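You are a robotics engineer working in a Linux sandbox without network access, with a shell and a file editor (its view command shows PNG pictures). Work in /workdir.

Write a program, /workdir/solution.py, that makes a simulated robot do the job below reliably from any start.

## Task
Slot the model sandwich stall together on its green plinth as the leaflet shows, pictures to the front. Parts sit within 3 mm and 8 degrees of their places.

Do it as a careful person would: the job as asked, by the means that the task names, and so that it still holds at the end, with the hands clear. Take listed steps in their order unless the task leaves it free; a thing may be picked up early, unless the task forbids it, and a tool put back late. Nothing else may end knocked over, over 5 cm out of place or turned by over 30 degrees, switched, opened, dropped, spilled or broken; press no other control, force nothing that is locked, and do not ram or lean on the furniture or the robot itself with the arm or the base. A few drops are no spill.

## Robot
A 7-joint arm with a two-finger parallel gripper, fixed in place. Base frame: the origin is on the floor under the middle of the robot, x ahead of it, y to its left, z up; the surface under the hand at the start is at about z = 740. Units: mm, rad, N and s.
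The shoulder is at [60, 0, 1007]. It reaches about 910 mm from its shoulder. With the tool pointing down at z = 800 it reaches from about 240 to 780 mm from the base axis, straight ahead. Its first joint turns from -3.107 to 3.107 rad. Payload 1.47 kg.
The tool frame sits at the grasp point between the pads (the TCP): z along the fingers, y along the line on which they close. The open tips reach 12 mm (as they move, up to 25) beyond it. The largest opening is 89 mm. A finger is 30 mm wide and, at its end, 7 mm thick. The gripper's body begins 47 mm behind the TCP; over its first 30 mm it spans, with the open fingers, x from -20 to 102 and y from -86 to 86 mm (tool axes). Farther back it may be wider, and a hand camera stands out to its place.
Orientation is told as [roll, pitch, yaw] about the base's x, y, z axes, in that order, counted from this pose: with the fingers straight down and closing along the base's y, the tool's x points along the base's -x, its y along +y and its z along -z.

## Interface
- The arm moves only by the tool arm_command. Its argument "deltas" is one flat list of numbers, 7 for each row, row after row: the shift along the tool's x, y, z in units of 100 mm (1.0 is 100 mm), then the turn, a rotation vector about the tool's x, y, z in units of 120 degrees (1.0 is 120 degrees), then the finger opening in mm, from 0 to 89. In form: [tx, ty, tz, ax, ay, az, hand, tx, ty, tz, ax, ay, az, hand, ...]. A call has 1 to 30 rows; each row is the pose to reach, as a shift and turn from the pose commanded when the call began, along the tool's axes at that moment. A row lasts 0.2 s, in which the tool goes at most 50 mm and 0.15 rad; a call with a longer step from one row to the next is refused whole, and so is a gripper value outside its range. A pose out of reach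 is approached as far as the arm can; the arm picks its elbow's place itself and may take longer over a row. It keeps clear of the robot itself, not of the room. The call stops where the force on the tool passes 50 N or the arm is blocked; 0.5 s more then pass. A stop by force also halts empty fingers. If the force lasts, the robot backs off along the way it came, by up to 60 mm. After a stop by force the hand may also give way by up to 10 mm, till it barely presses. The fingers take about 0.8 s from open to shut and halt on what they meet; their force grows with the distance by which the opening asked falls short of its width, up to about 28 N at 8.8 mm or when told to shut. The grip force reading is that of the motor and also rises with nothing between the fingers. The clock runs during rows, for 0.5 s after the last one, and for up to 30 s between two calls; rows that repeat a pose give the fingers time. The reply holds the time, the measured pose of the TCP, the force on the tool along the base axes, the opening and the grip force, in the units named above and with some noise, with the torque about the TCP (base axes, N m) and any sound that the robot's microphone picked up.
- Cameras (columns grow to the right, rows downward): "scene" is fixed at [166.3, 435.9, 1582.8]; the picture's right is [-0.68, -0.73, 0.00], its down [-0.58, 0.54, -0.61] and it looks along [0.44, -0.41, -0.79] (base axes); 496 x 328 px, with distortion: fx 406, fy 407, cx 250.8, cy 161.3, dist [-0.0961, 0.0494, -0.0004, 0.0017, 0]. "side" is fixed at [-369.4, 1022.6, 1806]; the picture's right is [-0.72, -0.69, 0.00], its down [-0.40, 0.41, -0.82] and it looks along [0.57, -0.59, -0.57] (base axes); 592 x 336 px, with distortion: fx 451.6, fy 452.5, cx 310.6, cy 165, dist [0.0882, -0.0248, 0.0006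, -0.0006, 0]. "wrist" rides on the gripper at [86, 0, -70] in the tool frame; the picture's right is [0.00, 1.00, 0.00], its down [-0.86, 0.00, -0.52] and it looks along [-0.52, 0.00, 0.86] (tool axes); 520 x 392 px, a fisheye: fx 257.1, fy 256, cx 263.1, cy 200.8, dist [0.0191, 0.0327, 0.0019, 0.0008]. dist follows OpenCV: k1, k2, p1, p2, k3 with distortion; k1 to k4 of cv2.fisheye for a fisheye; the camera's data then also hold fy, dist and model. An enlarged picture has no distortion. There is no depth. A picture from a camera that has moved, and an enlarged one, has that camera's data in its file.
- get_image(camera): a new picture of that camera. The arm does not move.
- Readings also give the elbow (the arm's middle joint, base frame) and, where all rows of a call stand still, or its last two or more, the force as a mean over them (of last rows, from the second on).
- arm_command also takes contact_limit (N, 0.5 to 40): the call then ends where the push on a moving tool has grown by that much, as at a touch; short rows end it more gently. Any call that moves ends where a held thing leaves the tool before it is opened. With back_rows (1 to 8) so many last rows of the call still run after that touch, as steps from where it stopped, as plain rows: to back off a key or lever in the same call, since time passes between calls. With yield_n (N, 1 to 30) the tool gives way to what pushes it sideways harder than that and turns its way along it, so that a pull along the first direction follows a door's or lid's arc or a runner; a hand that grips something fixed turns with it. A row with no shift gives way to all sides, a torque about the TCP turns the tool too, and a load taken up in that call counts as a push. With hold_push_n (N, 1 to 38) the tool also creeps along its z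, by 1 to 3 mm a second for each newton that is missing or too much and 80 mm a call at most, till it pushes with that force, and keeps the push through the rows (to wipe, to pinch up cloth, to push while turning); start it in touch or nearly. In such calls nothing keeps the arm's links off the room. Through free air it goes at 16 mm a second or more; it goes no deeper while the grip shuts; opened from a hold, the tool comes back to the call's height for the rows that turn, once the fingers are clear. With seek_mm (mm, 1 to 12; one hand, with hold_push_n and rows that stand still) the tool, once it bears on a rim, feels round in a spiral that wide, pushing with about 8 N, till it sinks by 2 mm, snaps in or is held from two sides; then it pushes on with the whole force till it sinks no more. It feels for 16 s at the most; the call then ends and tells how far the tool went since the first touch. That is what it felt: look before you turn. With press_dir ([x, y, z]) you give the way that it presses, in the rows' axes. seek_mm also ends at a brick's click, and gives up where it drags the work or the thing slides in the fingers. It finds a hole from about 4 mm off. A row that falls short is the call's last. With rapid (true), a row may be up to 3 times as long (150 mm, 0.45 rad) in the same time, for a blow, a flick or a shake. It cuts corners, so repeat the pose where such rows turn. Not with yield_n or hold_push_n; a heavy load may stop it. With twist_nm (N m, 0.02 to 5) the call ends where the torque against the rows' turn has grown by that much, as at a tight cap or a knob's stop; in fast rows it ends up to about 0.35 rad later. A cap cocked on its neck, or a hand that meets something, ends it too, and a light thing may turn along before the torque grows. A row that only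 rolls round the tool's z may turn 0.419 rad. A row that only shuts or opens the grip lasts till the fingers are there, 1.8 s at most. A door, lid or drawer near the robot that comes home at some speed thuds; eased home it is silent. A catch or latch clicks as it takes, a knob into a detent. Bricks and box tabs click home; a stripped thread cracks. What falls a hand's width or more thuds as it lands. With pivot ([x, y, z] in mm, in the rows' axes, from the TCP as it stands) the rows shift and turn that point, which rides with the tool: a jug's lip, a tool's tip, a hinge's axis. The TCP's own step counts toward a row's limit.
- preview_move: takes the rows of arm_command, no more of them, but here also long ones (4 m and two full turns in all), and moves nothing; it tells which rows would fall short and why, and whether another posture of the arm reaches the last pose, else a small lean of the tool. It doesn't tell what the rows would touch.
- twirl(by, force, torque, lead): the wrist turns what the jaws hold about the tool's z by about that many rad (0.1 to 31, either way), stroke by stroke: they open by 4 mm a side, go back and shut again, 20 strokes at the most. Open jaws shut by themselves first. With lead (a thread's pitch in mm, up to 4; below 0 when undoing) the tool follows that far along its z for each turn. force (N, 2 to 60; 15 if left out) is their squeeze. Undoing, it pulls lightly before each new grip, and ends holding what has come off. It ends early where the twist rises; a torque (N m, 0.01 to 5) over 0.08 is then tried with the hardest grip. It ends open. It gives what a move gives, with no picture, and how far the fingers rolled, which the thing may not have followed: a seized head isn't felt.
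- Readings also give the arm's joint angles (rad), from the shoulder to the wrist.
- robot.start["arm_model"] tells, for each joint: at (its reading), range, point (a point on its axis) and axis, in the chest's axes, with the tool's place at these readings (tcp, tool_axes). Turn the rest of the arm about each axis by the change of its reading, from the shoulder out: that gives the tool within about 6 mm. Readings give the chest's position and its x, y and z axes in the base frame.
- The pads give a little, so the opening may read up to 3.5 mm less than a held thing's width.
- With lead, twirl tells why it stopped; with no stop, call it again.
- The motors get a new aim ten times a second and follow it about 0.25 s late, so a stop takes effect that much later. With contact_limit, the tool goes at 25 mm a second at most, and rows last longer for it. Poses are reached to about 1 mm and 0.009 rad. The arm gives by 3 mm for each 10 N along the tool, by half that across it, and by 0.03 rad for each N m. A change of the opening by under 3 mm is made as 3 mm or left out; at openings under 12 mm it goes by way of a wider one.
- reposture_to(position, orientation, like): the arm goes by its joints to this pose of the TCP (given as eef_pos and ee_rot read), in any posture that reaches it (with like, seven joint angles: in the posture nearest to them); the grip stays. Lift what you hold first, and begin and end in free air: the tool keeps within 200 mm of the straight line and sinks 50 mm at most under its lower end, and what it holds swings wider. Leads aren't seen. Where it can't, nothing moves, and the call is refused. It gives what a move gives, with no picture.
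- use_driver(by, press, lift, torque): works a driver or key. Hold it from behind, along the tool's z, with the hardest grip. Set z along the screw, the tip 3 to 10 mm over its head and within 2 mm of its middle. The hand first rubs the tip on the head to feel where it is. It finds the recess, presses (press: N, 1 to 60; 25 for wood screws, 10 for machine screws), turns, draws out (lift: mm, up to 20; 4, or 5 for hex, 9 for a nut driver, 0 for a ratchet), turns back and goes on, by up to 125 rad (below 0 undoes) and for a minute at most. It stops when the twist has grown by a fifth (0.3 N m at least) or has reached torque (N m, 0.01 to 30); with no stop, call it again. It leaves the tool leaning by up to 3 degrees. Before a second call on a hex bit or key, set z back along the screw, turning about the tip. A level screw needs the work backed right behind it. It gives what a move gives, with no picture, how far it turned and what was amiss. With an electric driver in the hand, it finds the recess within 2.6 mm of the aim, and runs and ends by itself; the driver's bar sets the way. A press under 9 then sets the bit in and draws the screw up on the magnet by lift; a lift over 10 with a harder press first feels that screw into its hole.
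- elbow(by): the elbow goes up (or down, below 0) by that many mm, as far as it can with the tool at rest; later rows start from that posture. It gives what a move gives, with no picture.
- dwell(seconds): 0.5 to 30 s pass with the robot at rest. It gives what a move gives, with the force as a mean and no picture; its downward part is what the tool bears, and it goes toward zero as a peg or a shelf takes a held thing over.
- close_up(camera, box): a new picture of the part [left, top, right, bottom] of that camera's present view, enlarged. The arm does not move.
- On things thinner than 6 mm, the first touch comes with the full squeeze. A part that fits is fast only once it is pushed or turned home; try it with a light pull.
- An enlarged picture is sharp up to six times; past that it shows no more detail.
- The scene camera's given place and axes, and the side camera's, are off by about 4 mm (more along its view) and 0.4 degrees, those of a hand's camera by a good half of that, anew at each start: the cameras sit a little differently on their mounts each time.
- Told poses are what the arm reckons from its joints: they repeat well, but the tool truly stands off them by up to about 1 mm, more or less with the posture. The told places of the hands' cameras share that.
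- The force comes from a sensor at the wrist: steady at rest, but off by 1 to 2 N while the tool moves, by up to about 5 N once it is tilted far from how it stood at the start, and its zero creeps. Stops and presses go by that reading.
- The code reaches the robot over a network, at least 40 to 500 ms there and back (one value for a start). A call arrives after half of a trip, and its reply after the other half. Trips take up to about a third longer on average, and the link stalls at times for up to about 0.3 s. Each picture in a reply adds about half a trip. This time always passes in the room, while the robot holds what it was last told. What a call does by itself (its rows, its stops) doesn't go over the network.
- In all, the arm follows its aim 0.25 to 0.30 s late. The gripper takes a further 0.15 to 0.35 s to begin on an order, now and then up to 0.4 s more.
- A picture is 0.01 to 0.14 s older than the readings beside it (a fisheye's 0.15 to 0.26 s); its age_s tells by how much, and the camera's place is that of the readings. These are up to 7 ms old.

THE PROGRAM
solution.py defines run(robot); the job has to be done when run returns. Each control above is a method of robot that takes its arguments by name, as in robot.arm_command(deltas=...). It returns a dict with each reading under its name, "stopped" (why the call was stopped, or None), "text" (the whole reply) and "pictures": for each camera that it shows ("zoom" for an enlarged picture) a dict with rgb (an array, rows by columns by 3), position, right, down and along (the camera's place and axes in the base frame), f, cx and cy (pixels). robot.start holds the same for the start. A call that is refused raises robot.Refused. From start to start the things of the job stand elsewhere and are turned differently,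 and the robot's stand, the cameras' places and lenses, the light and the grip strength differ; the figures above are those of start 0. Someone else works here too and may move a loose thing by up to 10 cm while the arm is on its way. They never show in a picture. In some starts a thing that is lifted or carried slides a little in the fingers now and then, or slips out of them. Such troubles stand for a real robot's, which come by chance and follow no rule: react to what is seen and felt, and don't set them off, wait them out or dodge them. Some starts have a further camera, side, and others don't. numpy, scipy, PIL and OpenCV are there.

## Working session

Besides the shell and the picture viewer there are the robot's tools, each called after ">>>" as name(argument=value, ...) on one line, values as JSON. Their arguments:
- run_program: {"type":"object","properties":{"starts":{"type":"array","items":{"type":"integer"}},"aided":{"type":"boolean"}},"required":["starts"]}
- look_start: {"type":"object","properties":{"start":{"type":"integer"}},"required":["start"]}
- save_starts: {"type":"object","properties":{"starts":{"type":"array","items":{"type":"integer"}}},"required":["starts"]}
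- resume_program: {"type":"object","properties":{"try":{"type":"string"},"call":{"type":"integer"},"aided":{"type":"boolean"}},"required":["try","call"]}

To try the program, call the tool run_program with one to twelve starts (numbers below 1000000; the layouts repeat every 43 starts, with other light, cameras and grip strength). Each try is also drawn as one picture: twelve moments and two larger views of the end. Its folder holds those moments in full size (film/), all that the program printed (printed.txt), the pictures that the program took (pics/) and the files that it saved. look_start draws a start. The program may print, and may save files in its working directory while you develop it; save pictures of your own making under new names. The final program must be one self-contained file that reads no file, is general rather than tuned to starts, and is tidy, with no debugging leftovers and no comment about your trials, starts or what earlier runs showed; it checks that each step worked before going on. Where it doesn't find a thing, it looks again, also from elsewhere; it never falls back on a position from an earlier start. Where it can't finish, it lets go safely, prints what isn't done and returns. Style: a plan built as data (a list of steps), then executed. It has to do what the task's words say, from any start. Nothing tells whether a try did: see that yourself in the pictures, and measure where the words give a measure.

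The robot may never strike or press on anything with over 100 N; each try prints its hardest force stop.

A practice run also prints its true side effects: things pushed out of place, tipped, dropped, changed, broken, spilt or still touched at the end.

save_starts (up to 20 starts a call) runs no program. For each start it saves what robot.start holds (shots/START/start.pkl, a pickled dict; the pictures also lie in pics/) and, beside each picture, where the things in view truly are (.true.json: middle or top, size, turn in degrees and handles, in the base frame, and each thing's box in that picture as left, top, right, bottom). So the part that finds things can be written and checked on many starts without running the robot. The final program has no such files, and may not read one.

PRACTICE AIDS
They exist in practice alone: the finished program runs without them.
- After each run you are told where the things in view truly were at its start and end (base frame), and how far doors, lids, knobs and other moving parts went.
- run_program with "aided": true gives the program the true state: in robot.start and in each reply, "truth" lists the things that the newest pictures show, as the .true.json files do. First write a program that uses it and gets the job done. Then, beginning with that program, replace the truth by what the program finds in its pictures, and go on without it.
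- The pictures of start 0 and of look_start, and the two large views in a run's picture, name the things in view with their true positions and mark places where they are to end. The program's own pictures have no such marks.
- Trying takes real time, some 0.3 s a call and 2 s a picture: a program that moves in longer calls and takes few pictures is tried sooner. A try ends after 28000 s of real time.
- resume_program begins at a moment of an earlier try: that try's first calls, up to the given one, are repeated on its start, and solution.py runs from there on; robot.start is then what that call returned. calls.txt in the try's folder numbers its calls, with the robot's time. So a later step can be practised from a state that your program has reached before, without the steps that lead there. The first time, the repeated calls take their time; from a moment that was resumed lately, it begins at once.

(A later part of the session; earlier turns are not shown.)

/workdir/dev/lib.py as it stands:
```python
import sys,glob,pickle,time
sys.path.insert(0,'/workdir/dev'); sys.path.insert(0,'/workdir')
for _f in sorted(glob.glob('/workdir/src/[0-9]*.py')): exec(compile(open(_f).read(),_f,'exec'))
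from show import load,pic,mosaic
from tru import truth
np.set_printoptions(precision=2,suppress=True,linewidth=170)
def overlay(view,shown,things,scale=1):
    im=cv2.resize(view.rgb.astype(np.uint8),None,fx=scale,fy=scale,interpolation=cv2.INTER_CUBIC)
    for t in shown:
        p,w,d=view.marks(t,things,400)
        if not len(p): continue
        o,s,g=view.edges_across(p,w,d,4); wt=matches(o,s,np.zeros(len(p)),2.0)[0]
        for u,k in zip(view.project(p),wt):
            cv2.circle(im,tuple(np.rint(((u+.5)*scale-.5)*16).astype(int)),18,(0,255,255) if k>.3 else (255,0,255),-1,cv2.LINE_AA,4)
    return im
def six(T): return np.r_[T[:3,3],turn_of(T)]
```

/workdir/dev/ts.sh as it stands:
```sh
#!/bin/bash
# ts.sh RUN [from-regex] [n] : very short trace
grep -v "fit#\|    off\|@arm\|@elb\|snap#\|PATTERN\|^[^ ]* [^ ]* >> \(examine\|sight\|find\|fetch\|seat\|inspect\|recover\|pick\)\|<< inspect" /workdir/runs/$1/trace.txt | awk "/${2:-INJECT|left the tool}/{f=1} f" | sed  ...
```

```bash
cd /workdir; dev/ts.sh 040_start47 "INJECT" 44; echo; dev/ts.sh 040_start84 "INJECT.*dark" 50
```

```text
[33 76] INJECT DROP travel back wall [584.85 54.73 843.17]
[34 78] PRINT Trouble: the arm stopped on its way (dropped for practice).
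[40 90] << examine (([594.53, 54.99, 771.38]), (0.91), ([563.93, 89.18, 773.67])) cpu 4.5
[41 90] << find (([563.93, 89.18, 773.67]), 90, []) cpu 4.7
[49 112] << fetch (([ 43., 27., 37., 42., 101., 101.]), 74, T) cpu 2.2
[53 127] TRUTH back wall* true[586. 66. 841.] y-91.0 t102 err[ 0. -0.6 1.2]
[54 127] TRUTH back wall* true[586. 66. 841.] y-91.0 t102 err[-0.5 -0.4 1. ]
[58 136] let go: off [-1.3 -1.61 0.47 -0.29 0.05 -0.25]
[60 141] << seat (True, ('plinth',), (-40, 45, 0), ([ -0., -102., -0.])) cpu 2.0
[64 151] << examine (([594.88, 65.47, 771.38]), 0.9, ([595.57, 63.82, 815.74])) cpu 4.0
[64 151] << find (([595.57, 63.82, 815.74]), 104, []) cpu 4.1
[70 171] << fetch (([ 12., -0., 72., 69., 0., 166.]), 3, F) cpu 0.9
[75 190] TRUTH back wall* true[586. 72. 836.] y-90.0 t1 err[ 0.1 -16.5 -7.5]
[76 190] TRUTH back wall* true[586. 72. 836.] y-90.0 t1 err[ -0.4 -16.5 -7.5]
[82 200] TRUTH back wall* true[595. 69. 814.] y-90.0 t1 err[ -0.2 -14. -12.4]
[83 200] TRUTH back wall* true[595. 69. 814.] y-90.0 t1 err[ -0.3 -13.8 -12.2]
[83 200] PRINT Trouble: the back wall has missed its place.
[87 208] TRUTH back wall* true[585. 67. 845.] y-89.0 t1 err[ 0.5 -11.8 -16.2]
[88 208] TRUTH back wall* true[585. 67. 845.] y-89.0 t1 err[ 0.6 -12. -16.4]
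[95 220] TRUTH back wall* true[594. 68. 818.] y-90.0 t1 err[ -0. -13. -21.7]
[96 220] TRUTH back wall* true[594. 68. 818.] y-90.0 t1 err[ -0. -13.2 -21.4]
[96 220] PRINT Trouble: the back wall has missed its place.
[100 231] TRUTH back wall* true[585. 82. 835.] y-88.0 t75 err[ 0.5 -25.9 5.2]
[101 231] TRUTH back wall* true[585. 82. 835.] y-88.0 t75 err[ 0.3 -26.3 4.8]
[106 239] TRUTH back wall* true[595. 81. 821.] y-88.0 t76 err[ -0.4 -26.7 4.7]
[107 239] TRUTH back wall* true[595. 81. 821.] y-88.0 t76 err[ -0.2 -26.5 4.5]
[107 239] let go: off [-2.97 0.74 1.05 -0.1 2.1 0.42]
[109 245] << seat (True, ('plinth',), (-40, 45, 0), ([ 0., -78., 0.])) cpu 2.0
[116 265] << examine (([594.24, 54.63, 771.38]), (0.8), ([593.9 , 40.95, 812.19])) cpu 10.7
[116 265] << find (([593.9 , 40.95, 812.19]), 32, []) cpu 10.8
[124 296] << fetch (([ 4., 0., 76., 0., 15., 0.]), 3, F) cpu 0.7
[126 302] TRUTH back wall* true[585. 54. 828.] y-90.0 t0 err[-0.4 0.8 0.1]
[127 302] TRUTH back wall* true[585. 54. 828.] y-90.0 t0 err[-0.5 1.1 0.5]
[129 307] let go: off [-0.35 0.43 0.48 0.21 -0. -0.03]
[131 312] << seat (True, ('plinth',), (-40, 45, 0), ([0., 0., 0.])) cpu 1.0
[131 312] >> check back wall
[143 338] << fetch (([-0., 0., 80., 0., -0., 0.]), 3, F) cpu 1.1
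[145 343] Traceback (most recent call last):
 File "solution.py", line 2270, in run
 try: _run0(_Robot(robot))
 ~~~~~^^^^^^^^^^^^^^^
 File "solution.py", line 2122, in run
 while left and job.persist(job.do, left[0]):
 ~~~~~~~~~~~^^^^^^^^^^^^^^^^^
```

```bash
cd /workdir; awk '/^\[64 /{f=1} /^\[77 /{f=0} f' runs/040_start47/trace.txt | grep -v "credence\|PATTERN" | tail -32 | cut -c1-170; dev/ts.sh 040_start84 "dark tree does" 50; grep INJECT runs/040_start84/trace.txt
```

```text
[64 151]   fit#40 v[17, 18] q=0.47 back wall:[-0.17  1.52 -2.34 -4.67  1.37  4.74]
[64 151]   fit#41 v[17, 18] q=0.40 back wall:[ 4.46 -1.    2.75  2.62  0.47  2.21]
[64 151]   fit#42 v[17, 18] q=0.43 back wall:[-2.4  -1.42 -3.2  -2.29  0.27 -0.89]
[64 151]   fit#43 v[17, 18] q=0.00 back wall:[ 2.07 -2.43 -0.93  0.84 -0.18 -0.19]
[64 151] << examine (array([594.88,  65.47, 771.38]), 0.9, array([595.57,  63.82, 815.74])) cpu 4.0
[64 151] << find (array([595.57,  63.82, 815.74]), 104, []) cpu 4.1
[64 151] snap#4 fetch
[64 151] >> fetch back wall
[64 151] >> pick back wall
[65 161] @arm 29 [597.4 -25.7 847.3] [ -2.2  58.6 -92.1] F [-0.2  0.   0.8] g 12.5 0.2 j3 0.55  
[66 161]   fit#44 v[19] q=0.88 back wall:[ 0.27 -0.07 -0.01 -0.12  0.    0.04]
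[67 165] @arm 7 cont=5 [595.6  16.4 821.8] [ -2.2  58.6 -92.1] F [-0.2  0.1  1. ] g 12.5 0.1 j3 0.571  
[68 166] @arm 3 cont=5 [595.7  22.4 818.6] [ -2.7  58.2 -92.6] F [0.2 0.2 0.8] g 12.5 0.0 j3 0.571  
[69 168] @arm 4 [595.8  22.4 818.6] [ -2.6  58.2 -92.5] F [0.6 0.1 0.8] g 3.2 24.9 j3 0.571  
[70 171] @arm 8 cont=12 [595.9  22.5 842.3] [ -2.7  58.2 -92.6] F [0.1 0.2 0.5] g 3.2 25.3 j3 0.585  
[70 171] << fetch (array([ 12.,  -0.,  72.,  69.,   0., 166.]), 3, np.False_) cpu 0.9
[70 171] snap#5 deliver
[70 171] >> seat back wall
[71 172] @elb 1 by=200 [595.9  22.2 842.3] [ -2.7  58.2 -92.6] F [0.  0.1 0.6] g 3.2 24.9 j3 0.485  out of reach, approached as far as the arm can: row 1
[72 180] @arm 30 [587.   38.8 859.2] [-47.2 -17.7 165.8] F [-0.1  0.1  0.5] g 3.2 24.9 j3 0.225  
[73 186] @arm 30 [585.8  41.8 864.2] [-19.4 -43.  117.8] F [-0.2  0.3  0.5] g 3.2 24.9 j3 0.122  
[74 190] @arm 17 [585.8  43.3 868.1] [  0.4 -45.3  89.4] F [-0.3  0.4  0.5] g 3.2 25.0 j3 0.082  
[74 190] >> sight back wall
[75 190]    TRUTH back wall* true[586.  72. 836.] y-90.0 t1 err[  0.1 -16.5  -7.5]
[75 190]   fit#45 v[20] q=0.98 plinth:[-0.22 -0.3   0.    0.    0.    0.11]
[76 190]    TRUTH back wall* true[586.  72. 836.] y-90.0 t1 err[ -0.4 -16.5  -7.5]
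[76 190]   fit#46 v[21] q=0.98 scene:[-0.24  0.09 -0.17 -0.    0.   -0.02]
[76 190]   fit#47 v[20, 21] q=0.52 back wall:[-1.93  0.39 -0.48  0.12 -0.13 -0.17]
[76 190]   fit#48 v[20, 21] q=0.56 back wall:[-1.94  0.38 -0.63  0.16 -0.09 -0.14]
[76 190]   fit#49 v[20, 21] q=0.55 back wall:[-2.    0.39  2.5   0.15 -0.04 -0.17]
[76 190]   fit#50 v[20, 21] q=0.50 back wall:[-1.68  0.35 -1.06  0.11 -1.47 -0.17]
[76 190]   fit#51 v[20] q=0.62 back wall:[-0.05  0.06 -0.   -0.03  0.   -0.07]
[378 828] PRINT Trouble: the dark tree does not sit at its place.
[385 842] << examine (([627.85, 98.99, 771.19]), 0.84, ([626.41, 98.75, 801.88])) cpu 6.0
[385 842] << find (([626.41, 98.75, 801.88]), 3, []) cpu 6.2
[395 874] << fetch (([-0., 0., 61., 0., -0., 0.]), 3, F) cpu 1.3
[397 878] TRUTH dark tree* true[619. 99. 828.] y-90.0 t0 err[ 0.3 -0.1 -1.4]
[398 878] TRUTH dark tree* true[619. 99. 828.] y-90.0 t0 err[-0. -0.2 -1.2]
[405 887] TRUTH dark tree* true[628. 99. 810.] y-90.0 t0 err[ 0.2 -1. 0.4]
[406 887] TRUTH dark tree* true[628. 99. 810.] y-90.0 t0 err[ 0.4 -0.6 0.3]
[410 891] TRUTH dark tree* true[628. 98. 804.] y-91.0 t0 err[-0.1 0.1 0.9]
[411 891] TRUTH dark tree* true[628. 98. 805.] y-91.0 t0 err[-0. -0.4 -0.3]
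[411 891] PRINT Trouble: the dark tree has missed its place.
[415 898] TRUTH dark tree* true[619. 95. 833.] y-90.0 t2 err[ 0. 2.2 -6. ]
[416 898] TRUTH dark tree* true[619. 95. 833.] y-90.0 t2 err[-0. 1.8 -5.7]
[420 905] TRUTH dark tree* true[628. 96. 803.] y-90.0 t2 err[ 0.5 1.9 -5.6]
[421 905] TRUTH dark tree* true[628. 96. 803.] y-90.0 t2 err[ 0.2 2.2 -5.7]
[421 905] PRINT Trouble: the dark tree has missed its place.
[425 912] TRUTH dark tree* true[619. 94. 832.] y-90.0 t2 err[ 0.3 2.9 -4.7]
[426 912] TRUTH dark tree* true[619. 94. 832.] y-90.0 t2 err[ 0.3 2.9 -4.9]
[430 918] TRUTH dark tree* true[627. 95. 811.] y-90.0 t3 err[ 0.3 1.8 -5. ]
[431 918] TRUTH dark tree* true[627. 94. 811.] y-90.0 t3 err[ 0.3 2.7 -4.9]
[431 918] let go: off [-2.52 1.1 0.57 -0.1 1.48 -0.21]
[433 923] << seat (True, ('plinth',), (66, 28, 0), ([0., 0., 0.])) cpu 1.8
[433 923] >> check dark tree
[445 947] << fetch (([ 21., -0., 67., 0., -0., 180.]), 3, F) cpu 1.8
[448 956] TRUTH pale tree* true[613. 97. 893.] y0.0 t0 err[ 0. -0.7 0. ]
[449 956] TRUTH pale tree* true[612. 97. 893.] y0.0 t0 err[ 0.8 -0.3 0.3]
[451 966] let go: off [-0.61 0.43 -0.27 -0.08 0.16 0.11]
[453 970] << seat (True, ('dark tree',), (66, 28, 0), ([0., 0., 0.])) cpu 2.1
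[453 970] >> check pale tree
[461 986] << fetch (([ 0., -0., 37., 0., -0., 180.]), 34, F) cpu 1.7
[464 995] TRUTH table* true[541. 106. 805.] y-1.0 t0 err[ 0.8 -0.4 -0.7]
[465 995] TRUTH table* true[541. 106. 805.] y-1.0 t0 err[ 1.2 -0.5 -1.1]
[467 1001] let go: off [-0.08 -0.55 0.01 -0.08 0.24 0.03]
[469 1005] << seat (True, ('plinth',), (58, -31, 0), ([0., 0., 0.])) cpu 1.7
[469 1005] >> check table
[477 1020] << fetch (([-0., 0., 69., 0., -0., 0.]), 46, F) cpu 1.2
[479 1025] TRUTH parasol* true[557. 106. 853.] y-61.0 t0 err[ 0.9 -0.7 -0.1]
[480 1025] TRUTH parasol* true[557. 106. 853.] y-61.0 t0 err[ 0.8 -0.7 -0.2]
[482 1031] let go: off [-0.06 -0.27 1.24 -0.14 0.07 -0.17]
[484 1036] << seat (True, ('table',), (58, -31, 7), ([0., 0., 0.])) cpu 1.8
[484 1036] >> check parasol
[492 1048] << fetch (([-4., 0., 56., 0., -0., 0.]), 3, F) cpu 1.4
[494 1054] TRUTH chalkboard* true[551. 242. 812.] y-91.0 t0 err[ 0.2 -0.8 -1.2]
[495 1054] TRUTH chalkboard* true[551. 242. 812.] y-91.0 t0 err[ 0.1 -0.9 -0.9]
[498 1060] let go: off [-0.56 0.29 0.36 -0.12 -0.09 -0.02]
[500 1065] << seat (True, ('plinth',), (-78, -42, 0), ([0., 0., 0.])) cpu 2.1
[500 1065] >> check chalkboard
[507 1084] PRINT The stall is complete.
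[507 1084] PRINT calls 507 time 1083.9 pics 149 cpu 205
[39 87] INJECT DROP travel back wall [636.   205.31 882.9 ]
[93 215] INJECT DROP lift right wall [734.32 -75.8  813.53]
[128 291] INJECT DROP travel dotted panel [588.86 204.08 845.62]
[271 582] INJECT DROP travel counter [573.84 204.74 858.25]
```

```bash
cd /workdir; awk '/^\[405 /{f=1} /^\[422 /{f=0} f' runs/040_start84/trace.txt | grep  "fit#.*dark tree\|off\|TRUTH" | cut -c1-150;  awk '/^\[366 /{f=1} /^\[380 /{f=0} f' runs/040_start84/trace.txt | grep  "fit#.*dark tree\|let go\|TRUTH" | cut -c1-150
```

```text
[405 887]    TRUTH dark tree* true[628.  99. 810.] y-90.0 t0 err[ 0.2 -1.   0.4]
[406 887]    TRUTH dark tree* true[628.  99. 810.] y-90.0 t0 err[ 0.4 -0.6  0.3]
[406 887]   fit#413 v[111, 112] q=0.85 dark tree:[-0.65  0.06  0.71  0.01  0.47  0.13]
[406 887]   fit#414 v[111, 112] q=0.70 dark tree:[-0.83  0.03  1.48  0.08 -0.53  0.05]
[406 887]   fit#415 v[111, 112] q=0.73 dark tree:[-2.22  0.05  1.89  0.15 -1.69 -0.01]
[406 887]   fit#416 v[111, 112] q=0.69 dark tree:[-2.55  0.05  3.    0.26 -1.47  0.  ]
[406 887]   fit#417 v[111] q=0.83 dark tree:[-0.01  0.02  0.   -0.   -0.    0.06]
[407 888]     off [-1.27  0.45 12.95  0.04  0.43  0.28]
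[408 890]     off [-0.37 -0.08 12.73  0.32  0.03 -0.23]
[409 891]     off! [ 0.13 -0.22  3.13  0.21  0.03 -0.23]
[410 891]    TRUTH dark tree* true[628.  98. 804.] y-91.0 t0 err[-0.1  0.1  0.9]
[411 891]    TRUTH dark tree* true[628.  98. 805.] y-91.0 t0 err[-0.  -0.4 -0.3]
[411 891]   fit#420 v[113, 114] q=0.88 dark tree:[ 0.16 -0.02  0.26 -0.08 -0.17 -0.07]
[411 891]   fit#421 v[113, 114] q=0.86 dark tree:[-1.53  0.16  0.22  0.2  -1.51  0.04]
[411 891]   fit#422 v[113, 114] q=0.92 dark tree:[-1.83  0.04  1.57  0.02 -1.67 -0.03]
[411 891]   fit#423 v[113, 114] q=0.86 dark tree:[-2.79  0.01  2.25 -0.   -2.63 -0.04]
[411 891]   fit#424 v[113] q=0.92 dark tree:[-0.01  0.    0.    0.01  0.   -0.01]
[415 898]    TRUTH dark tree* true[619.  95. 833.] y-90.0 t2 err[ 0.   2.2 -6. ]
[416 898]    TRUTH dark tree* true[619.  95. 833.] y-90.0 t2 err[-0.   1.8 -5.7]
[416 898]   fit#427 v[115, 116] q=0.62 dark tree:[-0.27  0.03  0.48  0.22 -0.   -0.12]
[416 898]   fit#428 v[115, 116] q=0.51 dark tree:[-0.63  0.01  0.85  0.19 -0.46 -0.03]
[416 898]   fit#429 v[115, 116] q=0.44 dark tree:[-0.19 -0.03  0.59  0.16 -0.68  0.08]
[416 898]   fit#430 v[115, 116] q=0.41 dark tree:[ 0.12 -0.09  0.56  0.11 -0.52  0.17]
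[416 898]   fit#431 v[115] q=0.58 dark tree:[-0.01 -0.01  0.    0.04  0.01 -0.08]
[417 901]     off [ 0.63  0.36 20.99  0.16 -0.14  0.07]
[418 902]     off [-0.27 -0.04 20.89  0.16 -0.14  0.07]
[419 905]     off [-0.77  0.45 -4.41  0.16 -0.14  0.07]
[420 905]    TRUTH dark tree* true[628.  96. 803.] y-90.0 t2 err[ 0.5  1.9 -5.6]
[421 905]    TRUTH dark tree* true[628.  96. 803.] y-90.0 t2 err[ 0.2  2.2 -5.7]
[421 905]   fit#434 v[117, 118] q=0.88 dark tree:[-0.23  0.02  0.62 -0.13 -0.07 -0.05]
[421 905]   fit#435 v[117, 118] q=0.82 dark tree:[-1.24  0.03  1.83 -0.07 -0.31 -0.07]
[421 905]   fit#436 v[117, 118] q=0.82 dark tree:[-2.07  0.01  2.85 -0.08 -1.35 -0.09]
[421 905]   fit#437 v[117, 118] q=0.77 dark tree:[-1.04 -0.16  1.37 -0.03 -0.76 -0.12]
[421 905]   fit#438 v[117] q=0.88 dark tree:[-0.01 -0.01  0.   -0.02  0.   -0.01]
[366 804]    TRUTH dark tree* true[619.  99. 828.] y-90.0 t0 err[ 0.3 -0.3 -1. ]
[367 804]    TRUTH dark tree* true[619.  99. 828.] y-90.0 t0 err[ 0.3 -0.3 -1.3]
[367 804]   fit#355 v[98, 99] q=0.83 dark tree:[-0.37 -0.24  0.89 -0.13 -0.17  0.08]
[367 804]   fit#356 v[98, 99] q=0.73 dark tree:[-0.14 -0.29  2.2  -0.12 -2.98  0.04]
[367 804]   fit#357 v[98, 99] q=0.55 dark tree:[-1.28 -0.34  0.8  -0.11 -1.79  0.03]
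[367 804]   fit#358 v[98, 99] q=0.51 dark tree:[ 0.76 -0.09  0.56 -0.63  0.74 -0.29]
[367 804]   fit#359 v[98] q=0.83 dark tree:[ 0.    0.    0.   -0.02  0.    0.02]
[369 809]    let go: off [ 0.36 -0.07  0.23 -0.03 -0.34 -0.12]
[373 814]   fit#361 v[100, 101] q=0.55 dark tree:[ 0.22 -0.94  0.17  0.65  0.38 -2.98]
[373 814]   fit#362 v[100, 101] q=0.42 dark tree:[ 0.25 -1.28  0.12  0.92  0.23  0.55]
[373 814]   fit#363 v[100, 101] q=0.85 dark tree:[ 0.07 -0.16  0.36  0.14  0.37 -0.16]
[376 824]   fit#364 v[100, 102] q=0.40 dark tree:[-0.16 -1.55 -1.59 -0.94 -0.32 -0.35]
[376 824]   fit#365 v[100, 102] q=0.32 dark tree:[ 0.04 -1.29 -0.58  0.83  0.19  0.57]
[376 824]   fit#366 v[100, 102] q=0.76 dark tree:[ 0.01 -0.15 -1.3   0.18 -0.19 -0.09]
[378 828]   fit#367 v[102, 103] q=0.85 dark tree:[ 0.29 -1.44  0.18  3.02 -0.12 -0.1 ]
[378 828]   fit#368 v[102, 103] q=0.22 dark tree:[-0.49  0.31 -0.09  0.26 -0.55  0.77]
[378 828]   fit#369 v[102, 103] q=0.86 dark tree:[ 0.3   0.17  0.09  0.09 -0.11 -0.07]
```

```bash
cd /workdir/dev; export OMP_NUM_THREADS=1 OPENBLAS_NUM_THREADS=1; python3 rv.py 040_start84 3 460 420.0 422.0 422.1 427.0 363.0 369
```

```text
(no output)
```

View /workdir/m.png

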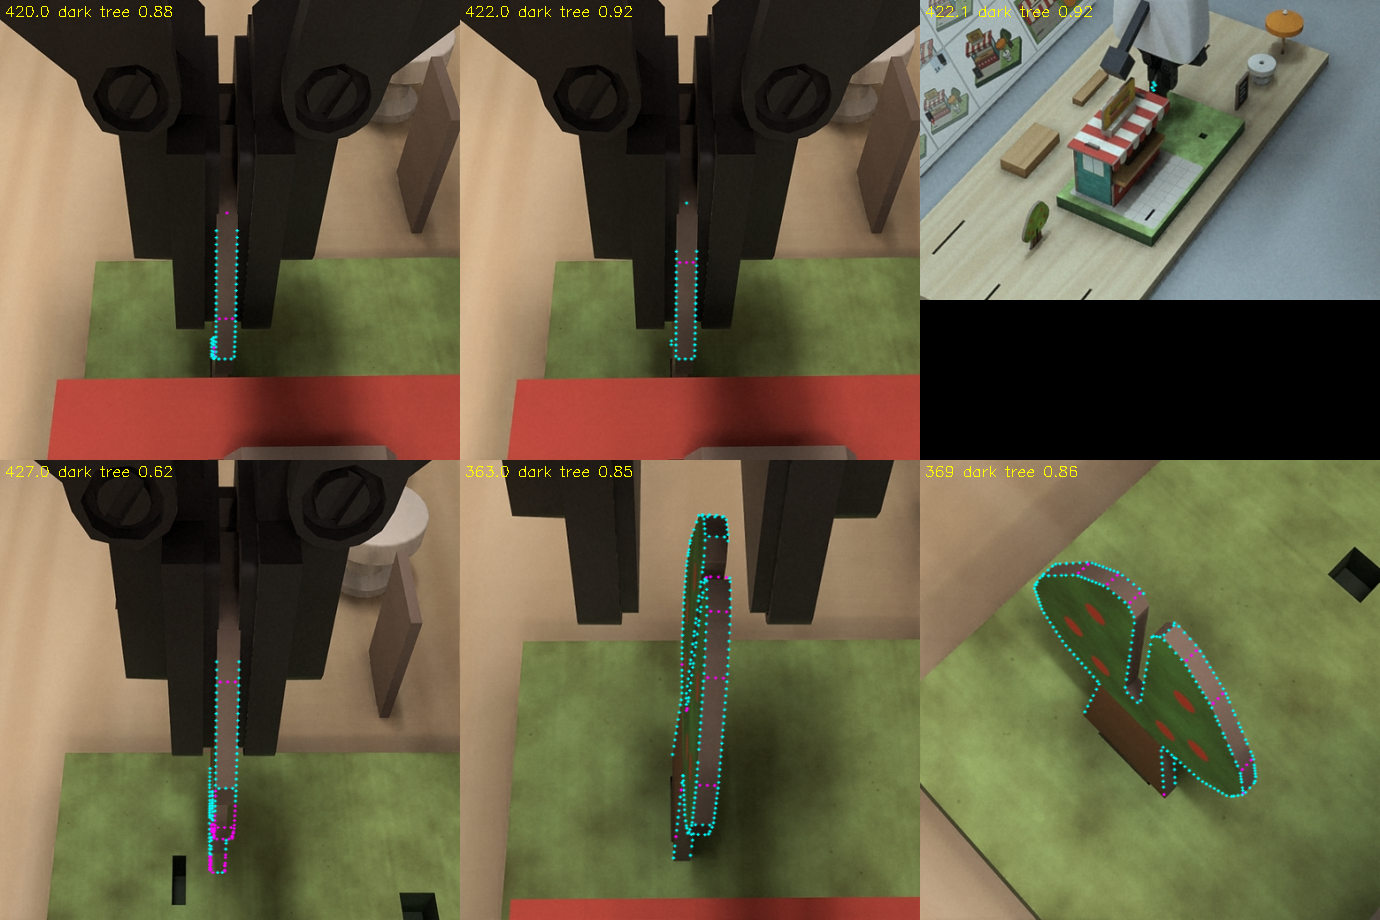

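```bash
cd /workdir; W=150 dev/ts.sh 040_start83 "INJECT.*counter" 30; grep -B9 "did not get hold" runs/040_start83/trace.txt | grep "@arm\|fit#" | cut -c1-175 | head -24; echo;  dev/ts.sh 040_start66 "INJECT" 16
```

```text
[143 316] INJECT DROP travel counter [524.88 155.97 881.33]
[144 318] PRINT Trouble: the arm stopped on its way (dropped for practice).
[150 329] << examine (([547.69, 156.73, 770.73]), (0.93), ([593.47, 124.49, 847.34])) cpu 7.8
[150 329] << find (([593.47, 124.49, 847.34]), 1, []) cpu 7.8
[161 356] PRINT Trouble: the fingers did not get hold of the counter.
[169 374] << examine (([593.47, 124.49, 770.73]), 0.97, ([597.12, 124.59, 847.51])) cpu 11.8
[169 374] << find (([597.12, 124.59, 847.51]), 1, []) cpu 11.8
[180 406] PRINT Trouble: the fingers did not get hold of the counter.
[188 424] << examine (([597.12, 124.59, 770.73]), 0.96, ([597.53, 124.56, 847.65])) cpu 13.4
[188 424] << find (([597.53, 124.56, 847.65]), 1, []) cpu 13.4
[199 458] PRINT Trouble: the fingers did not get hold of the counter.
[207 476] << examine (([597.53, 124.56, 770.73]), 0.97, ([596.56, 124.37, 847.24])) cpu 12.4
[207 476] << find (([596.56, 124.37, 847.24]), 1, []) cpu 12.4
[218 511] << fetch (([ -0., 0., 34., -0., -0., -180.]), 24, T) cpu 1.8
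[220 515] TRUTH counter* true[523. 155. 828.] y-90.0 t1 err[ 0.7 1. -1.4]
[221 515] TRUTH counter* true[523. 155. 828.] y-90.0 t1 err[ 0.7 1. -1.5]
[224 522] let go: off [ 0.36 0.06 0.34 -0.39 0.08 -0.35]
[226 527] << seat (True, ('dotted panel',), (-40, -2, 32), ([0., 0., 0.])) cpu 1.5
[226 527] >> check counter
[233 541] >> straighten right wall
[240 558] << straighten True cpu 0.3
[250 583] << fetch (([-0., 0., 31., 0., -0., 0.]), 13, F) cpu 2.0
[252 590] INJECT DROP wait roof [521.99 155.99 868.43]
[253 593] PRINT Trouble: the arm stopped on its way (dropped for practice).
[261 619] << examine (([566.89, 155.56, 770.73]), (0.51), ([483.96, 165.8 , 809.78])) cpu 24.1
[268 658] << examine (([421.99, 159.99, 749.98]), (0.9), ([420.75, 159.31, 745.74])) cpu 6.5
[269 658] << find (([420.75, 159.31, 745.74]), 9, []) cpu 43.8
[279 688] << fetch (([-0., 0., 30., 0., -0., 0.]), 13, F) cpu 1.2
[281 692] TRUTH roof* true[521. 156. 870.] y-91.0 t0 err[-0.5 0.5 -1.6]
[282 692] TRUTH roof* true[521. 156. 870.] y-91.0 t0 err[-0.6 0.6 -1.6]
[155 348] @arm 7 [593.6 123.8 918. ] [ 1.1  0.2 91.5] F [-0.1  0.  -0.2] g 36.0 0.0 j3 0.202  
[156 348]   fit#138 v[46] q=0.96 counter:[ 0.26  0.01  0.22 -0.05  0.12 -0.02]
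[157 350] @arm 5 cont=5 [592.6 123.4 883.3] [ 0.8  0.  91.5] F [ 0.  -0.1 -0.2] g 36.0 0.1 j3 0.195  
[158 351] @arm 3 cont=5 [593.9 124.1 878.3] [ 0.8  0.  91. ] F [-0.3  0.1  0. ] g 36.0 0.0 j3 0.194  
[159 353] @arm 10 cont=2 [593.7 124.  875.7] [ 0.8  0.  91. ] F [-0.1  0.1  0.6] g 36.0 0.2 j3 0.192 stopped in row 5: the force on the tool changed by as much a 
[160 354] @arm 3 [593.8 124.  875.7] [ 0.8  0.  91. ] F [-0.1  0.2  0.2] g 36.0 0.1 j3 0.192  
[161 356] @arm 4 [593.8 124.  875.8] [ 0.8  0.  91. ] F [-0.3  0.3  0. ] g 18.7 0.1 j3 0.192  
[174 398] @arm 7 [598.6 123.5 917.9] [ 1.6 -0.3 91.4] F [-0.4  0.2  0. ] g 36.0 0.0 j3 0.246  
[175 398]   fit#169 v[51] q=0.93 counter:[ 0.3  -0.01  0.22 -0.09  0.11  0.04]
[176 400] @arm 5 cont=5 [597.6 123.8 883.1] [ 1.5 -0.3 90.9] F [-0.4  0.2 -0.2] g 36.0 0.1 j3 0.236  
[177 401] @arm 3 cont=5 [596.8 123.3 878. ] [ 1.5 -0.3 90.9] F [-0.2  0.3 -0.2] g 36.0 0.0 j3 0.234  
[178 403] @arm 11 cont=2 [597.1 123.3 875.5] [ 1.5 -0.3 90.9] F [-0.1  0.3  0.5] g 36.0 0.0 j3 0.232 stopped in row 4: the force on the tool changed by as much a 
[179 404] @arm 3 [597.  123.3 875.5] [ 1.5 -0.3 90.9] F [-0.1  0.3  0.3] g 36.0 0.2 j3 0.232  
[180 406] @arm 4 [597.2 123.3 876.2] [ 1.5 -0.3 90.9] F [0.  0.1 1.7] g 18.7 0.0 j3 0.232  
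[193 449] @arm 7 [597.9 123.7 917.7] [ 1.2 -0.1 90.9] F [-0.5  0.1  0. ] g 36.0 0.2 j3 0.286  
[194 449]   fit#200 v[56] q=0.95 counter:[ 0.42 -0.15  0.23 -0.07  0.13 -0.06]
[195 452] @arm 5 cont=5 [597.8 123.8 883.2] [ 1.2 -0.1 90.9] F [-0.3  0.   0.1] g 36.0 0.1 j3 0.276  
[196 453] @arm 3 cont=5 [597.5 123.6 878.5] [ 1.2 -0.1 90.9] F [-0.3  0.2  0. ] g 36.0 0.1 j3 0.274  
[197 454] @arm 10 cont=2 [597.6 123.7 875.6] [ 1.2 -0.1 90.9] F [-0.1  0.4  0.5] g 36.0 0.0 j3 0.272 stopped in row 4: the force on the tool changed by as much a 
[198 456] @arm 3 [597.6 123.7 875.6] [ 1.2 -0.1 90.9] F [-0.2  0.4  0.2] g 36.0 0.2 j3 0.272  
[199 458] @arm 4 [597.7 123.5 876.6] [ 1.2 -0.2 90.9] F [-0.2  0.1  2.7] g 18.7 0.0 j3 0.274  

[129 259] INJECT DROP travel sign [558.29 106.31 894.55]
[130 261] PRINT Trouble: the arm stopped on its way (dropped for practice).
[138 280] << examine (([567.9 , 105.48, 771.24]), (0.87), ([552.83, 143.16, 869.39])) cpu 13.1
[138 280] << find (([552.83, 143.16, 869.39]), 0, []) cpu 13.2
[148 315] << fetch (([-0., 0., 37., 0., -0., 0.]), 3, F) cpu 0.7
[150 318] TRUTH sign* true[558. 104. 896.] y-90.0 t0 err[-0.1 1. -0.9]
[151 318] TRUTH sign* true[558. 104. 896.] y-90.0 t0 err[ 0.1 0.8 -1. ]
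[154 324] let go: off [ 0.38 0.34 0.35 -0.23 -0.08 0.13]
[156 329] << seat (True, ('roof',), (-40, 17.5, 87.5), ([0., 0., 0.])) cpu 1.1
[156 329] >> check sign
[168 351] << fetch (([ 0., -0., 61., 0., -0., 180.]), 3, F) cpu 1.2
[170 355] TRUTH dark tree* true[569. 0. 826.] y-90.0 t0 err[-0.6 0.2 -0.3]
[171 355] TRUTH dark tree* true[569. 0. 826.] y-90.0 t0 err[-0.7 0.2 -0.6]
[177 365] let go: off [-0.23 -0.08 -0.04 -0.13 0.11 0.25]
[179 369] << seat (True, ('plinth',), (66, 28, 0), ([0., 0., 0.])) cpu 1.0
[179 369] >> check dark tree
```

```bash
cd /workdir; grep -B12 -A8 "plinth is not where" runs/040_start66/trace.txt | grep -v credence | cut -c1-170 | head -24; dev/ts.sh 040_start56 "INJECT" 3;  grep -B13 -A0 "does not sit" runs/040_start56/trace.txt | grep -v credence | cut -c1-170; dev/ts.sh 040_start56 "does not sit" 12
```

```text
[209 437] @arm 9 cont=4 [517.7   8.1 830.1] [   0.1    1.3 -179.7] F [-0.3  0.8 -0.3] g 33.5 24.0 j3 -0.084  
[209 437]     off [-0.55  0.19 21.55 -0.    0.19  0.23]
[210 439] @arm 10 cont=4 [517.6   8.1 817.4] [   0.1    1.3 -179.7] F [-0.2  0.6 -0.3] g 33.5 24.3 j3 -0.082 stopped in row 7: the force on the tool changed by as much a 
[210 439]     off! [-0.65  0.19  8.85 -0.    0.19  0.23]
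[210 439] >> sight table
[211 439]    TRUTH table* true[519.   8. 789.] y0.0 t0 err[-1.2  0.3 -0.6]
[211 439]   fit#224 v[66] q=0.00 plinth:[0. 0. 0. 0. 0. 0.]
[211 439]   fit#225 v[66] q=0.00 plinth:[0. 0. 0. 0. 0. 0.]
[212 439]    TRUTH table* true[519.   8. 789.] y0.0 t0 err[-1.1  0.1 -0.6]
[212 439]   fit#226 v[67] q=0.70 scene:[ 0.13  0.11 -0.02  0.    0.   -0.01]
[212 439]   fit#227 v[67] q=0.70 plinth:[-0.19  0.01  0.    0.    0.   -0.09]
[212 439]   fit#228 v[67] q=0.70 plinth:[-0.2   0.01  0.    0.    0.   -0.1 ]
[212 439] PRINT Trouble: the plinth is not where it was.
[212 439] >> recover
[213 441] @arm 5 [517.8   8.  817.6] [   0.1    1.3 -179.7] F [-0.1  0.7 -0.1] g 33.5 23.1 j3 -0.082  
[214 443] @arm 8 cont=10 [517.2   8.1 847.2] [   0.1    1.3 -179.7] F [-0.2  0.7 -0.3] g 33.5 23.9 j3 -0.084  
[214 443] >> find plinth
[215 449] @arm 24 [ 547.8   66.2 1003.9] [  0.4   0.1 -90.1] F [-0.2  0.6 -0.2] g 33.5 23.8 j3 0.0  
[216 449]    TRUTH table* true[548.  66. 976.] y90.0 t1 err[-0.1 -0.1 -1.1]
[216 449] >> examine plinth
[217 457] @arm 4 [ 529.8  100.6 1038.9] [  0.3 -12.1 -90. ] F [-0.4  0.7 -0.4] g 33.5 24.3 j3 0.079  
[136 293] INJECT DROP lift sign [515.31 314.79 790.27]
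[137 295] PRINT Trouble: the arm stopped on its way (dropped for practice).
[143 306] << examine (([514.83, 314.89, 755.02]), 0.9, ([514.96, 315.14, 766.42])) cpu 3.3
[178 375]   fit#142 v[55] q=0.99 scene:[ 0.09  0.07 -0.01 -0.    0.    0.01]
[178 375]   fit#143 v[54, 55] q=0.55 dark tree:[-0.02 -1.14 -0.19 -0.51 -0.03 -1.93]
[178 375]   fit#144 v[54, 55] q=0.46 dark tree:[-0.31 -1.13 -0.56  0.48 -0.2   0.4 ]
[178 375]   fit#145 v[54, 55] q=0.86 dark tree:[-0.26 -0.    0.02 -0.21  0.27 -0.28]
[179 383] @arm 30 [560.2  66.  931.7] [  0.3   0.2 159.3] F [ 0.6 -0.4 -0.2] g 12.9 0.1 j3 0.024  
[180 385] @arm 6 [555.6  69.5 944.3] [  0.2   0.2 134.8] F [ 0.2 -0.6 -0.6] g 12.9 0.0 j3 0.003  
[181 385]   fit#146 v[54, 56] q=0.80 dark tree:[-0.16 -1.62 -0.84  2.57 -0.56 -0.19]
[181 385]   fit#147 v[54, 56] q=0.31 dark tree:[ 0.14 -1.1  -0.1   0.53 -0.06  0.45]
[181 385]   fit#148 v[54, 56] q=0.81 dark tree:[-0.15 -0.06 -0.83 -0.39 -0.59 -0.18]
[182 390] @arm 16 [554.9  28.8 943.1] [  -0.2    0.  -134.8] F [ 0.2 -0.5 -0.5] g 12.9 0.1 j3 0.047  
[183 390]   fit#149 v[56, 57] q=0.85 dark tree:[-0.   -1.39  0.1   2.48 -0.36 -0.3 ]
[183 390]   fit#150 v[56, 57] q=0.22 dark tree:[-0.16  0.15 -0.03 -0.28 -0.19  1.08]
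[183 390]   fit#151 v[56, 57] q=0.85 dark tree:[-0.01  0.24  0.   -0.41 -0.36 -0.29]
[183 390] PRINT Trouble: the dark tree does not sit at its place.
[183 390] PRINT Trouble: the dark tree does not sit at its place.
[190 405] << examine (([577.46, 49.17, 771.02]), 0.84, ([575.83, 49.26, 801.09])) cpu 6.3
[190 405] << find (([575.83, 49.26, 801.09]), 3, []) cpu 6.5
[200 435] << fetch (([ 0., -0., 61., 0., -0., 180.]), 3, F) cpu 0.8
[202 437] TRUTH dark tree* true[568. 48. 828.] y-91.0 t0 err[ 0.1 0.3 -1.3]
[203 437] TRUTH dark tree* true[568. 48. 828.] y-91.0 t0 err[ 0.1 0.4 -1.5]
[210 448] TRUTH dark tree* true[579. 49. 812.] y-90.0 t0 err[ 0.1 -0.1 -1.2]
[211 448] TRUTH dark tree* true[579. 49. 812.] y-90.0 t0 err[ 0.2 -0.3 -0.9]
[214 455] let go: off [-0.13 -0.1 -1.03 -0.08 -0.05 -0.35]
[216 459] << seat (True, ('plinth',), (66, 28, 0), ([0., 0., 0.])) cpu 1.9
[216 459] >> check dark tree
[229 494] << fetch (([ 21., -0., 67., 0., -0., 180.]), 3, F) cpu 1.6
```

```bash
cd /workdir; W=130 dev/ts.sh 040_start68 "INJECT" 110 | grep -v "let go\|>> check"
```

```text
[32 66] INJECT DROP travel back wall [586.59 204.99 858.38]
[33 68] PRINT Trouble: the arm stopped on its way (dropped for practice).
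[41 86] << examine (([595.31, 205.46, 771.75]), (0.85), ([590.68, 253.58, 773.2 ])) cpu 12.9
[42 86] << find (([590.68, 253.58, 773.2 ]), 90, []) cpu 13.1
[51 118] << fetch (([ 43., 27., 37., -85., 35., -35.]), 74, T) cpu 2.7
[54 128] TRUTH back wall* true[587. 207. 837.] y90.0 t81 err[-0.6 -1.2 3.9]; plinth true[555. 168. 764.] y-93.0 t0 err[-4.8 -2.4 -
[55 128] TRUTH back wall* true[586. 207. 837.] y90.0 t81 err[ 0.3 -1.7 3.4]
[61 142] << seat (True, ('plinth',), (-40, 45, 0), ([ 0., -78., 0.])) cpu 1.9
[65 152] << examine (([602.32, 205.9 , 771.75]), 0.93, ([601.65, 206.85, 813.78])) cpu 4.4
[65 152] << find (([601.65, 206.85, 813.78]), 76, []) cpu 4.5
[66 160] PRINT Trouble: the arm stopped on its way (stopped in row 22: the held thing left the tool; the commanded pose is now the
[71 167] TRUTH back wall true[650. 196. 782.] y0.0 t90 err[-48.3 10.8 31.8]
[71 167] PRINT Trouble: the back wall is not where it was.
[81 193] << examine (([601.65, 206.85, 771.75]), (0.83), ([650.13, 195.96, 782.07])) cpu 13.3
[81 193] << find (([650.13, 195.96, 782.07]), 90, []) cpu 13.6
[88 221] << fetch (([ -43., 27., 37., 42., -101., -101.]), 74, T) cpu 3.6
[92 239] TRUTH back wall* true[593. 205. 840.] y87.0 t78 err[-0.5 1.8 -0.1]
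[93 239] TRUTH back wall* true[593. 205. 840.] y87.0 t78 err[-0.7 1.2 -0.1]
[97 245] TRUTH back wall* true[602. 205. 825.] y90.0 t78 err[ 0.9 0.6 -0.3]
[98 245] TRUTH back wall* true[602. 205. 825.] y90.0 t78 err[ 1. 0.6 -0.2]
[127 281] TRUTH back wall* true[599. 206. 825.] y105.0 t78 err[ 2.8 1.2 -0.1]
[128 281] TRUTH back wall* true[599. 206. 825.] y105.0 t78 err[ 2.7 1.2 -0.1]
[159 320] TRUTH back wall* true[599. 207. 825.] y107.0 t78 err[2.5 0.8 0. ]
[160 320] TRUTH back wall* true[599. 207. 825.] y107.0 t78 err[2.8 0.4 0. ]
[185 352] PRINT Trouble: the back wall does not go in.
[187 356] >> put_down back wall
[190 368] TRUTH back wall* true[359. 218. 786.] y150.0 t90 err[ 1.4 -0.9 -3.3]
[191 368] TRUTH back wall* true[359. 218. 786.] y150.0 t90 err[ 1.1 -0.7 -3.2]
[198 384] << examine (([358.2 , 217.33, 739.75]), (0.95), ([363.98, 215.06, 741.19])) cpu 5.5
[199 384] << find (([363.98, 215.06, 741.19]), 90, []) cpu 5.7
[208 413] << fetch (([ -43., 27., 37., 42., -101., -101.]), 74, T) cpu 3.3
[209 417] PRINT Trouble: the arm stopped on its way (stopped in row 7: the held thing left the tool; the commanded pose is now the
[215 430] << examine (([363.5 , 215.33, 739.75]), 0.95, ([361.33, 216.19, 741.05])) cpu 4.8
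[216 430] << find (([361.33, 216.19, 741.05]), 90, []) cpu 5.0
[224 455] << fetch (([ -43., 27., 37., 42., -101., -101.]), 74, T) cpu 2.5
[227 466] TRUTH back wall* true[595. 205. 840.] y86.0 t79 err[-0.1 0.5 0.4]
[228 466] TRUTH back wall* true[595. 205. 840.] y86.0 t79 err[-0.1 0.6 0.5]
[232 477] << seat (True, ('plinth',), (-40, 45, 0), ([ 0., 78., 0.])) cpu 2.4
[236 487] << examine (([602.56, 206.14, 771.75]), 0.93, ([600.69, 204.92, 813.75])) cpu 6.4
[236 487] << find (([600.69, 204.92, 813.75]), 76, []) cpu 6.6
[242 507] << fetch (([-12., 0., 72., 0., -45., 0.]), 3, F) cpu 1.5
[247 532] TRUTH back wall* true[593. 205. 829.] y-93.0 t0 err[0.5 1.3 0.3]
[248 532] TRUTH back wall* true[593. 205. 829.] y-93.0 t0 err[0.3 0.8 0.4]
[252 543] << seat (True, ('plinth',), (-40, 45, 0), ([0., 0., 0.])) cpu 2.3
[264 570] << fetch (([-0., 0., 80., 0., -0., 0.]), 3, F) cpu 1.7
[267 582] TRUTH left wall* true[577. 266. 832.] y177.0 t0 err[-0.4 0.2 -0.7]
[268 582] TRUTH left wall* true[577. 266. 832.] y177.0 t0 err[-0.2 -0.2 -0.6]
[272 593] << seat (True, ('plinth',), (-86.5, 21.5, 0), ([0., 0., 0.])) cpu 4.0
[280 609] << fetch (([-0., 0., 80., 0., -0., 0.]), 3, F) cpu 1.3
[283 621] TRUTH right wall* true[571. 147. 832.] y-3.0 t0 err[ 0.2 0.6 -0.2]
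[284 621] TRUTH right wall* true[571. 147. 832.] y-3.0 t0 err[ 0.2 0.3 -0. ]
[288 631] << seat (True, ('plinth',), (6.5, 21.5, 0), ([0., 0., 0.])) cpu 3.4
[296 648] << fetch (([-0., 0., 45., 0., -0., 0.]), 3, F) cpu 1.5
[297 653] INJECT DROP lift dotted panel [600.78 -33.93 793.88]
[298 655] PRINT Trouble: the arm stopped on its way (dropped for practice).
[306 675] << examine (([600.43, -34.23, 755.75]), 0.75, ([600.35, -34.87, 769.55])) cpu 16.8
[315 719] << examine (([704.78, -61.93, 757.25]), (0.32), ([760.91, -4.25, 789.13])) cpu 16.2
[316 719] << find (([600.35, -34.87, 769.55]), 0, []) cpu 41.7
[323 746] << fetch (([-0., 0., 45., 0., -0., 0.]), 3, F) cpu 1.2
[325 756] TRUTH dotted panel* true[545. 208. 812.] y-93.0 t0 err[ 0.6 1.1 -0.2]
[326 756] TRUTH dotted panel* true[545. 208. 812.] y-93.0 t0 err[ 0.4 1. -0.4]
[332 769] << seat (True, ('plinth',), (-40, -2, 0), ([0., 0., 0.])) cpu 4.3
[340 784] << fetch (([-0., 0., 22., 0., -0., 0.]), 24, F) cpu 1.7
[342 790] TRUTH counter* true[531. 209. 829.] y-93.0 t1 err[ 0.7 1.1 -0. ]
[343 790] TRUTH counter* true[531. 210. 829.] y-93.0 t1 err[ 0.7 0.1 -0.1]
[347 802] << seat (True, ('dotted panel',), (-40, -2, 32), ([0., 0., 0.])) cpu 2.0
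[355 816] << fetch (([-0., 0., 31., 0., -0., 0.]), 13, F) cpu 2.0
[357 821] TRUTH roof* true[528. 208. 869.] y-93.0 t0 err[ 0.5 1. -0.2]
[358 821] TRUTH roof* true[528. 208. 869.] y-93.0 t0 err[ 0.6 0.7 -0.5]
[362 833] << seat (True, ('left wall', 'right wall'), (-40, 17.5, 74), ([0., 0., 0.])) cpu 2.3
[370 847] << fetch (([-0., 0., 37., 0., -0., 0.]), 3, F) cpu 1.4
[372 852] TRUTH sign* true[565. 208. 895.] y-93.0 t0 err[0.5 0.3 0.7]
[373 852] TRUTH sign* true[565. 208. 895.] y-93.0 t0 err[0.5 0.6 0.6]
[378 860] TRUTH sign* true[575. 208. 870.] y-93.0 t1 err[ 0.3 -0.2 2.5]
[379 860] TRUTH sign* true[575. 208. 870.] y-93.0 t1 err[ 0.1 -0.2 2.8]
[381 866] << seat (True, ('roof',), (-40, 17.5, 87.5), ([0., 0., 0.])) cpu 3.1
[389 881] << fetch (([-0., 0., 61., 0., -0., 0.]), 3, F) cpu 1.2
[391 884] TRUTH dark tree* true[570. 101. 827.] y-92.0 t0 err[0. 0.5 0.1]
[392 884] TRUTH dark tree* true[570. 101. 827.] y-92.0 t0 err[ 0. 0.2 -0.2]
[396 894] << seat (True, ('plinth',), (66, 28, 0), ([0., 0., 0.])) cpu 1.3
[405 919] << fetch (([ 21., -0., 67., 0., -0., 180.]), 3, F) cpu 3.3
[406 923] INJECT DROP lift pale tree [600.79 326.15 804.08]
[407 924] PRINT Trouble: the arm stopped on its way (dropped for practice).
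[412 938] TRUTH pale tree* true[569. 101. 883.] y-3.0 t0 err[-2.5 0.7 12.1]
[413 938] TRUTH pale tree* true[569. 101. 883.] y-3.0 t0 err[-2.8 0.3 12. ]
[417 952] << seat (True, ('dark tree',), (66, 28, 0), ([0., 0., 0.])) cpu 2.0
[429 981] << fetch (([-0., 0., 37., 0., -0., 0.]), 34, F) cpu 1.5
[431 988] INJECT DROP travel table [501.67 92.24 836.53]
[432 990] PRINT Trouble: the arm stopped on its way (dropped for practice).
```

```bash
cd /workdir; awk '/^\[5[6-9] /{f=1} /^\[72 /{f=0} f' runs/040_start68/trace.txt | grep -v "fit#\|PATTERN\|snap" | cut -c1-200; sed -n 70,90p runs/040_start68/calls.txt | cut -c1-200
```

```text
[56 132] @arm 7 cont=4 [581.4 212.6 883.2] [-21.2 -42.6  11.3] F [-0.1  0.3 -0.1] g 74.1 16.0 j3 0.216  
[56 132]     off [-0.17  0.38 20.29 -0.03 -0.07 -0.12]
[57 133] @arm 3 cont=4 [582.2 213.  884.2] [-21.2 -42.6  11.3] F [-0.3  0.4  0.1] g 74.1 16.1 j3 0.218  
[57 133]     off [ 0.27 -0.4  21.29 -0.03 -0.07 -0.12]
[58 135] @arm 3 cont=4 [581.5 212.4 884. ] [-21.2 -42.6  11.3] F [0.  0.4 0.3] g 74.1 16.2 j3 0.218  
[58 135]     off [-0.37  0.27 21.09 -0.03 -0.07 -0.12]
[59 137] @arm 12 cont=4 [582.3 212.5 862.1] [-21.2 -42.7  11.3] F [0.4 0.3 0.7] g 74.1 16.1 j3 0.208 stopped in row 11: the force on the tool changed by as much  
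[59 137]     off! [-0.15 -0.7  -0.77 -0.14 -0.1  -0.06]
[59 137]    let go: off [-0.78 -0.6   0.07 -0.09 -0.1   0.12]
[60 139] @arm 4 [581.4 211.9 862.2] [-21.2 -42.7  11.3] F [-0.1  0.1  0.4] g 86.5 0.1 j3 0.208  
[61 142] @arm 8 cont=6 [554.3 221.3 889.5] [-21.2 -42.7  11.3] F [-0.4  0.   0.1] g 86.5 0.0 j3 0.243  
[61 142] << seat (True, ('plinth',), (-40, 45, 0), array([  0., -78.,   0.])) cpu 1.9
[61 142] >> find back wall
[61 142] >> examine back wall
[62 146] @arm 17 [602.1 220.9 943. ] [  0.  -12.1 -90.1] F [-0.3  0.   0.1] g 86.5 0.1 j3 0.257  
[64 152] @arm 16 [617.5 206.2 942.2] [  -0.1  -12.1 -179.9] F [0.  0.3 0.1] g 86.5 0.0 j3 0.051  
[65 152] << examine (array([602.32, 205.9 , 771.75]), 0.93, array([601.65, 206.85, 813.78])) cpu 4.4
[65 152] << find (array([601.65, 206.85, 813.78]), 76, []) cpu 4.5
[65 152] >> fetch back wall
[65 152] >> pick back wall
[66 160] @arm 22 [598.3 131.7 875.2] [ -0.1 -41.2  86.9] F [ 0.3  0.4 -0.4] g 12.0 0.1 j3 -0.03 stopped in row 22: the held thing left the tool; the command 
[66 160] PRINT Trouble: the arm stopped on its way (stopped in row 22: the held thing left the tool; the commanded pose is now the measured one).
[66 160] >> recover
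[67 162] @arm 5 [598.3 131.7 875.2] [ -0.1 -41.2  87. ] F [0.3 0.5 0.2] g 12.4 0.0 j3 -0.03  
[68 163] @arm 4 [598.3 131.7 875.2] [ -0.1 -41.2  87. ] F [ 0.   0.3 -0.2] g 12.4 0.0 j3 -0.03  
[69 166] @arm 8 cont=10 [598.4 131.3 905.1] [ -0.1 -41.2  87. ] F [0.4 0.  0.1] g 12.4 0.1 j3 -0.038  
[69 166] >> fetch back wall
[69 166] >> pick back wall
[70 167] @arm 4 [597.9 131.7 875.2] [ -0.1 -41.2  87. ] F [0.4 0.  0.1] g 12.4 0.0 j3 -0.03  
[71 167]    TRUTH back wall true[650. 196. 782.] y0.0 t90 err[-48.3  10.8  31.8]
[71 167] PRINT Trouble: the back wall is not where it was.
[71 167] >> recover
70 167.4 s arm_command
71 167.6 s close_up
72 169.4 s arm_command
73 170.9 s arm_command
74 173.2 s arm_command
75 178.7 s arm_command
76 180.5 s arm_command
77 180.7 s close_up
78 185.5 s arm_command
79 185.7 s close_up
80 193.3 s arm_command
81 193.5 s close_up
82 210.6 s arm_command
83 210.8 s close_up
84 213.5 s arm_command
85 214.8 s arm_command
86 217.0 s arm_command
87 219.1 s arm_command
88 221.4 s arm_command
89 229.9 s arm_command
90 236.6 s arm_command
```

```bash
cd /workdir/dev; export OMP_NUM_THREADS=1 OPENBLAS_NUM_THREADS=1; grep "fit#.*counter" ../runs/040_start83/trace.txt | awk '$5=="q=0.96"||$6=="q=0.96"||$7=="q=0.96"||$5=="q=0.97"' | head -5; grep "<< inspect" -B16 ../runs/040_start84/trace.txt | tail -17 | head -2 | cut -c1-100; python3 rv.py 040_start83 3 480 v46 v41 v42; cp ../m.png ../m2.png
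```

```text
[150 329]   fit#123 v[42, 43] q=0.96 counter:[ -1.65  10.35   5.15  -0.69   0.17 -10.68]
[156 348]   fit#138 v[46] q=0.96 counter:[ 0.26  0.01  0.22 -0.05  0.12 -0.02]
[506 1074]   fit#551 v[147, 148] q=0.77 sign:[ 0.14 -1.13  0.1   1.42 -0.02  0.61]
[506 1074]   fit#552 v[147, 148] q=0.78 sign:[-0.18  0.92  0.02 -1.2  -0.12 -0.01]
```

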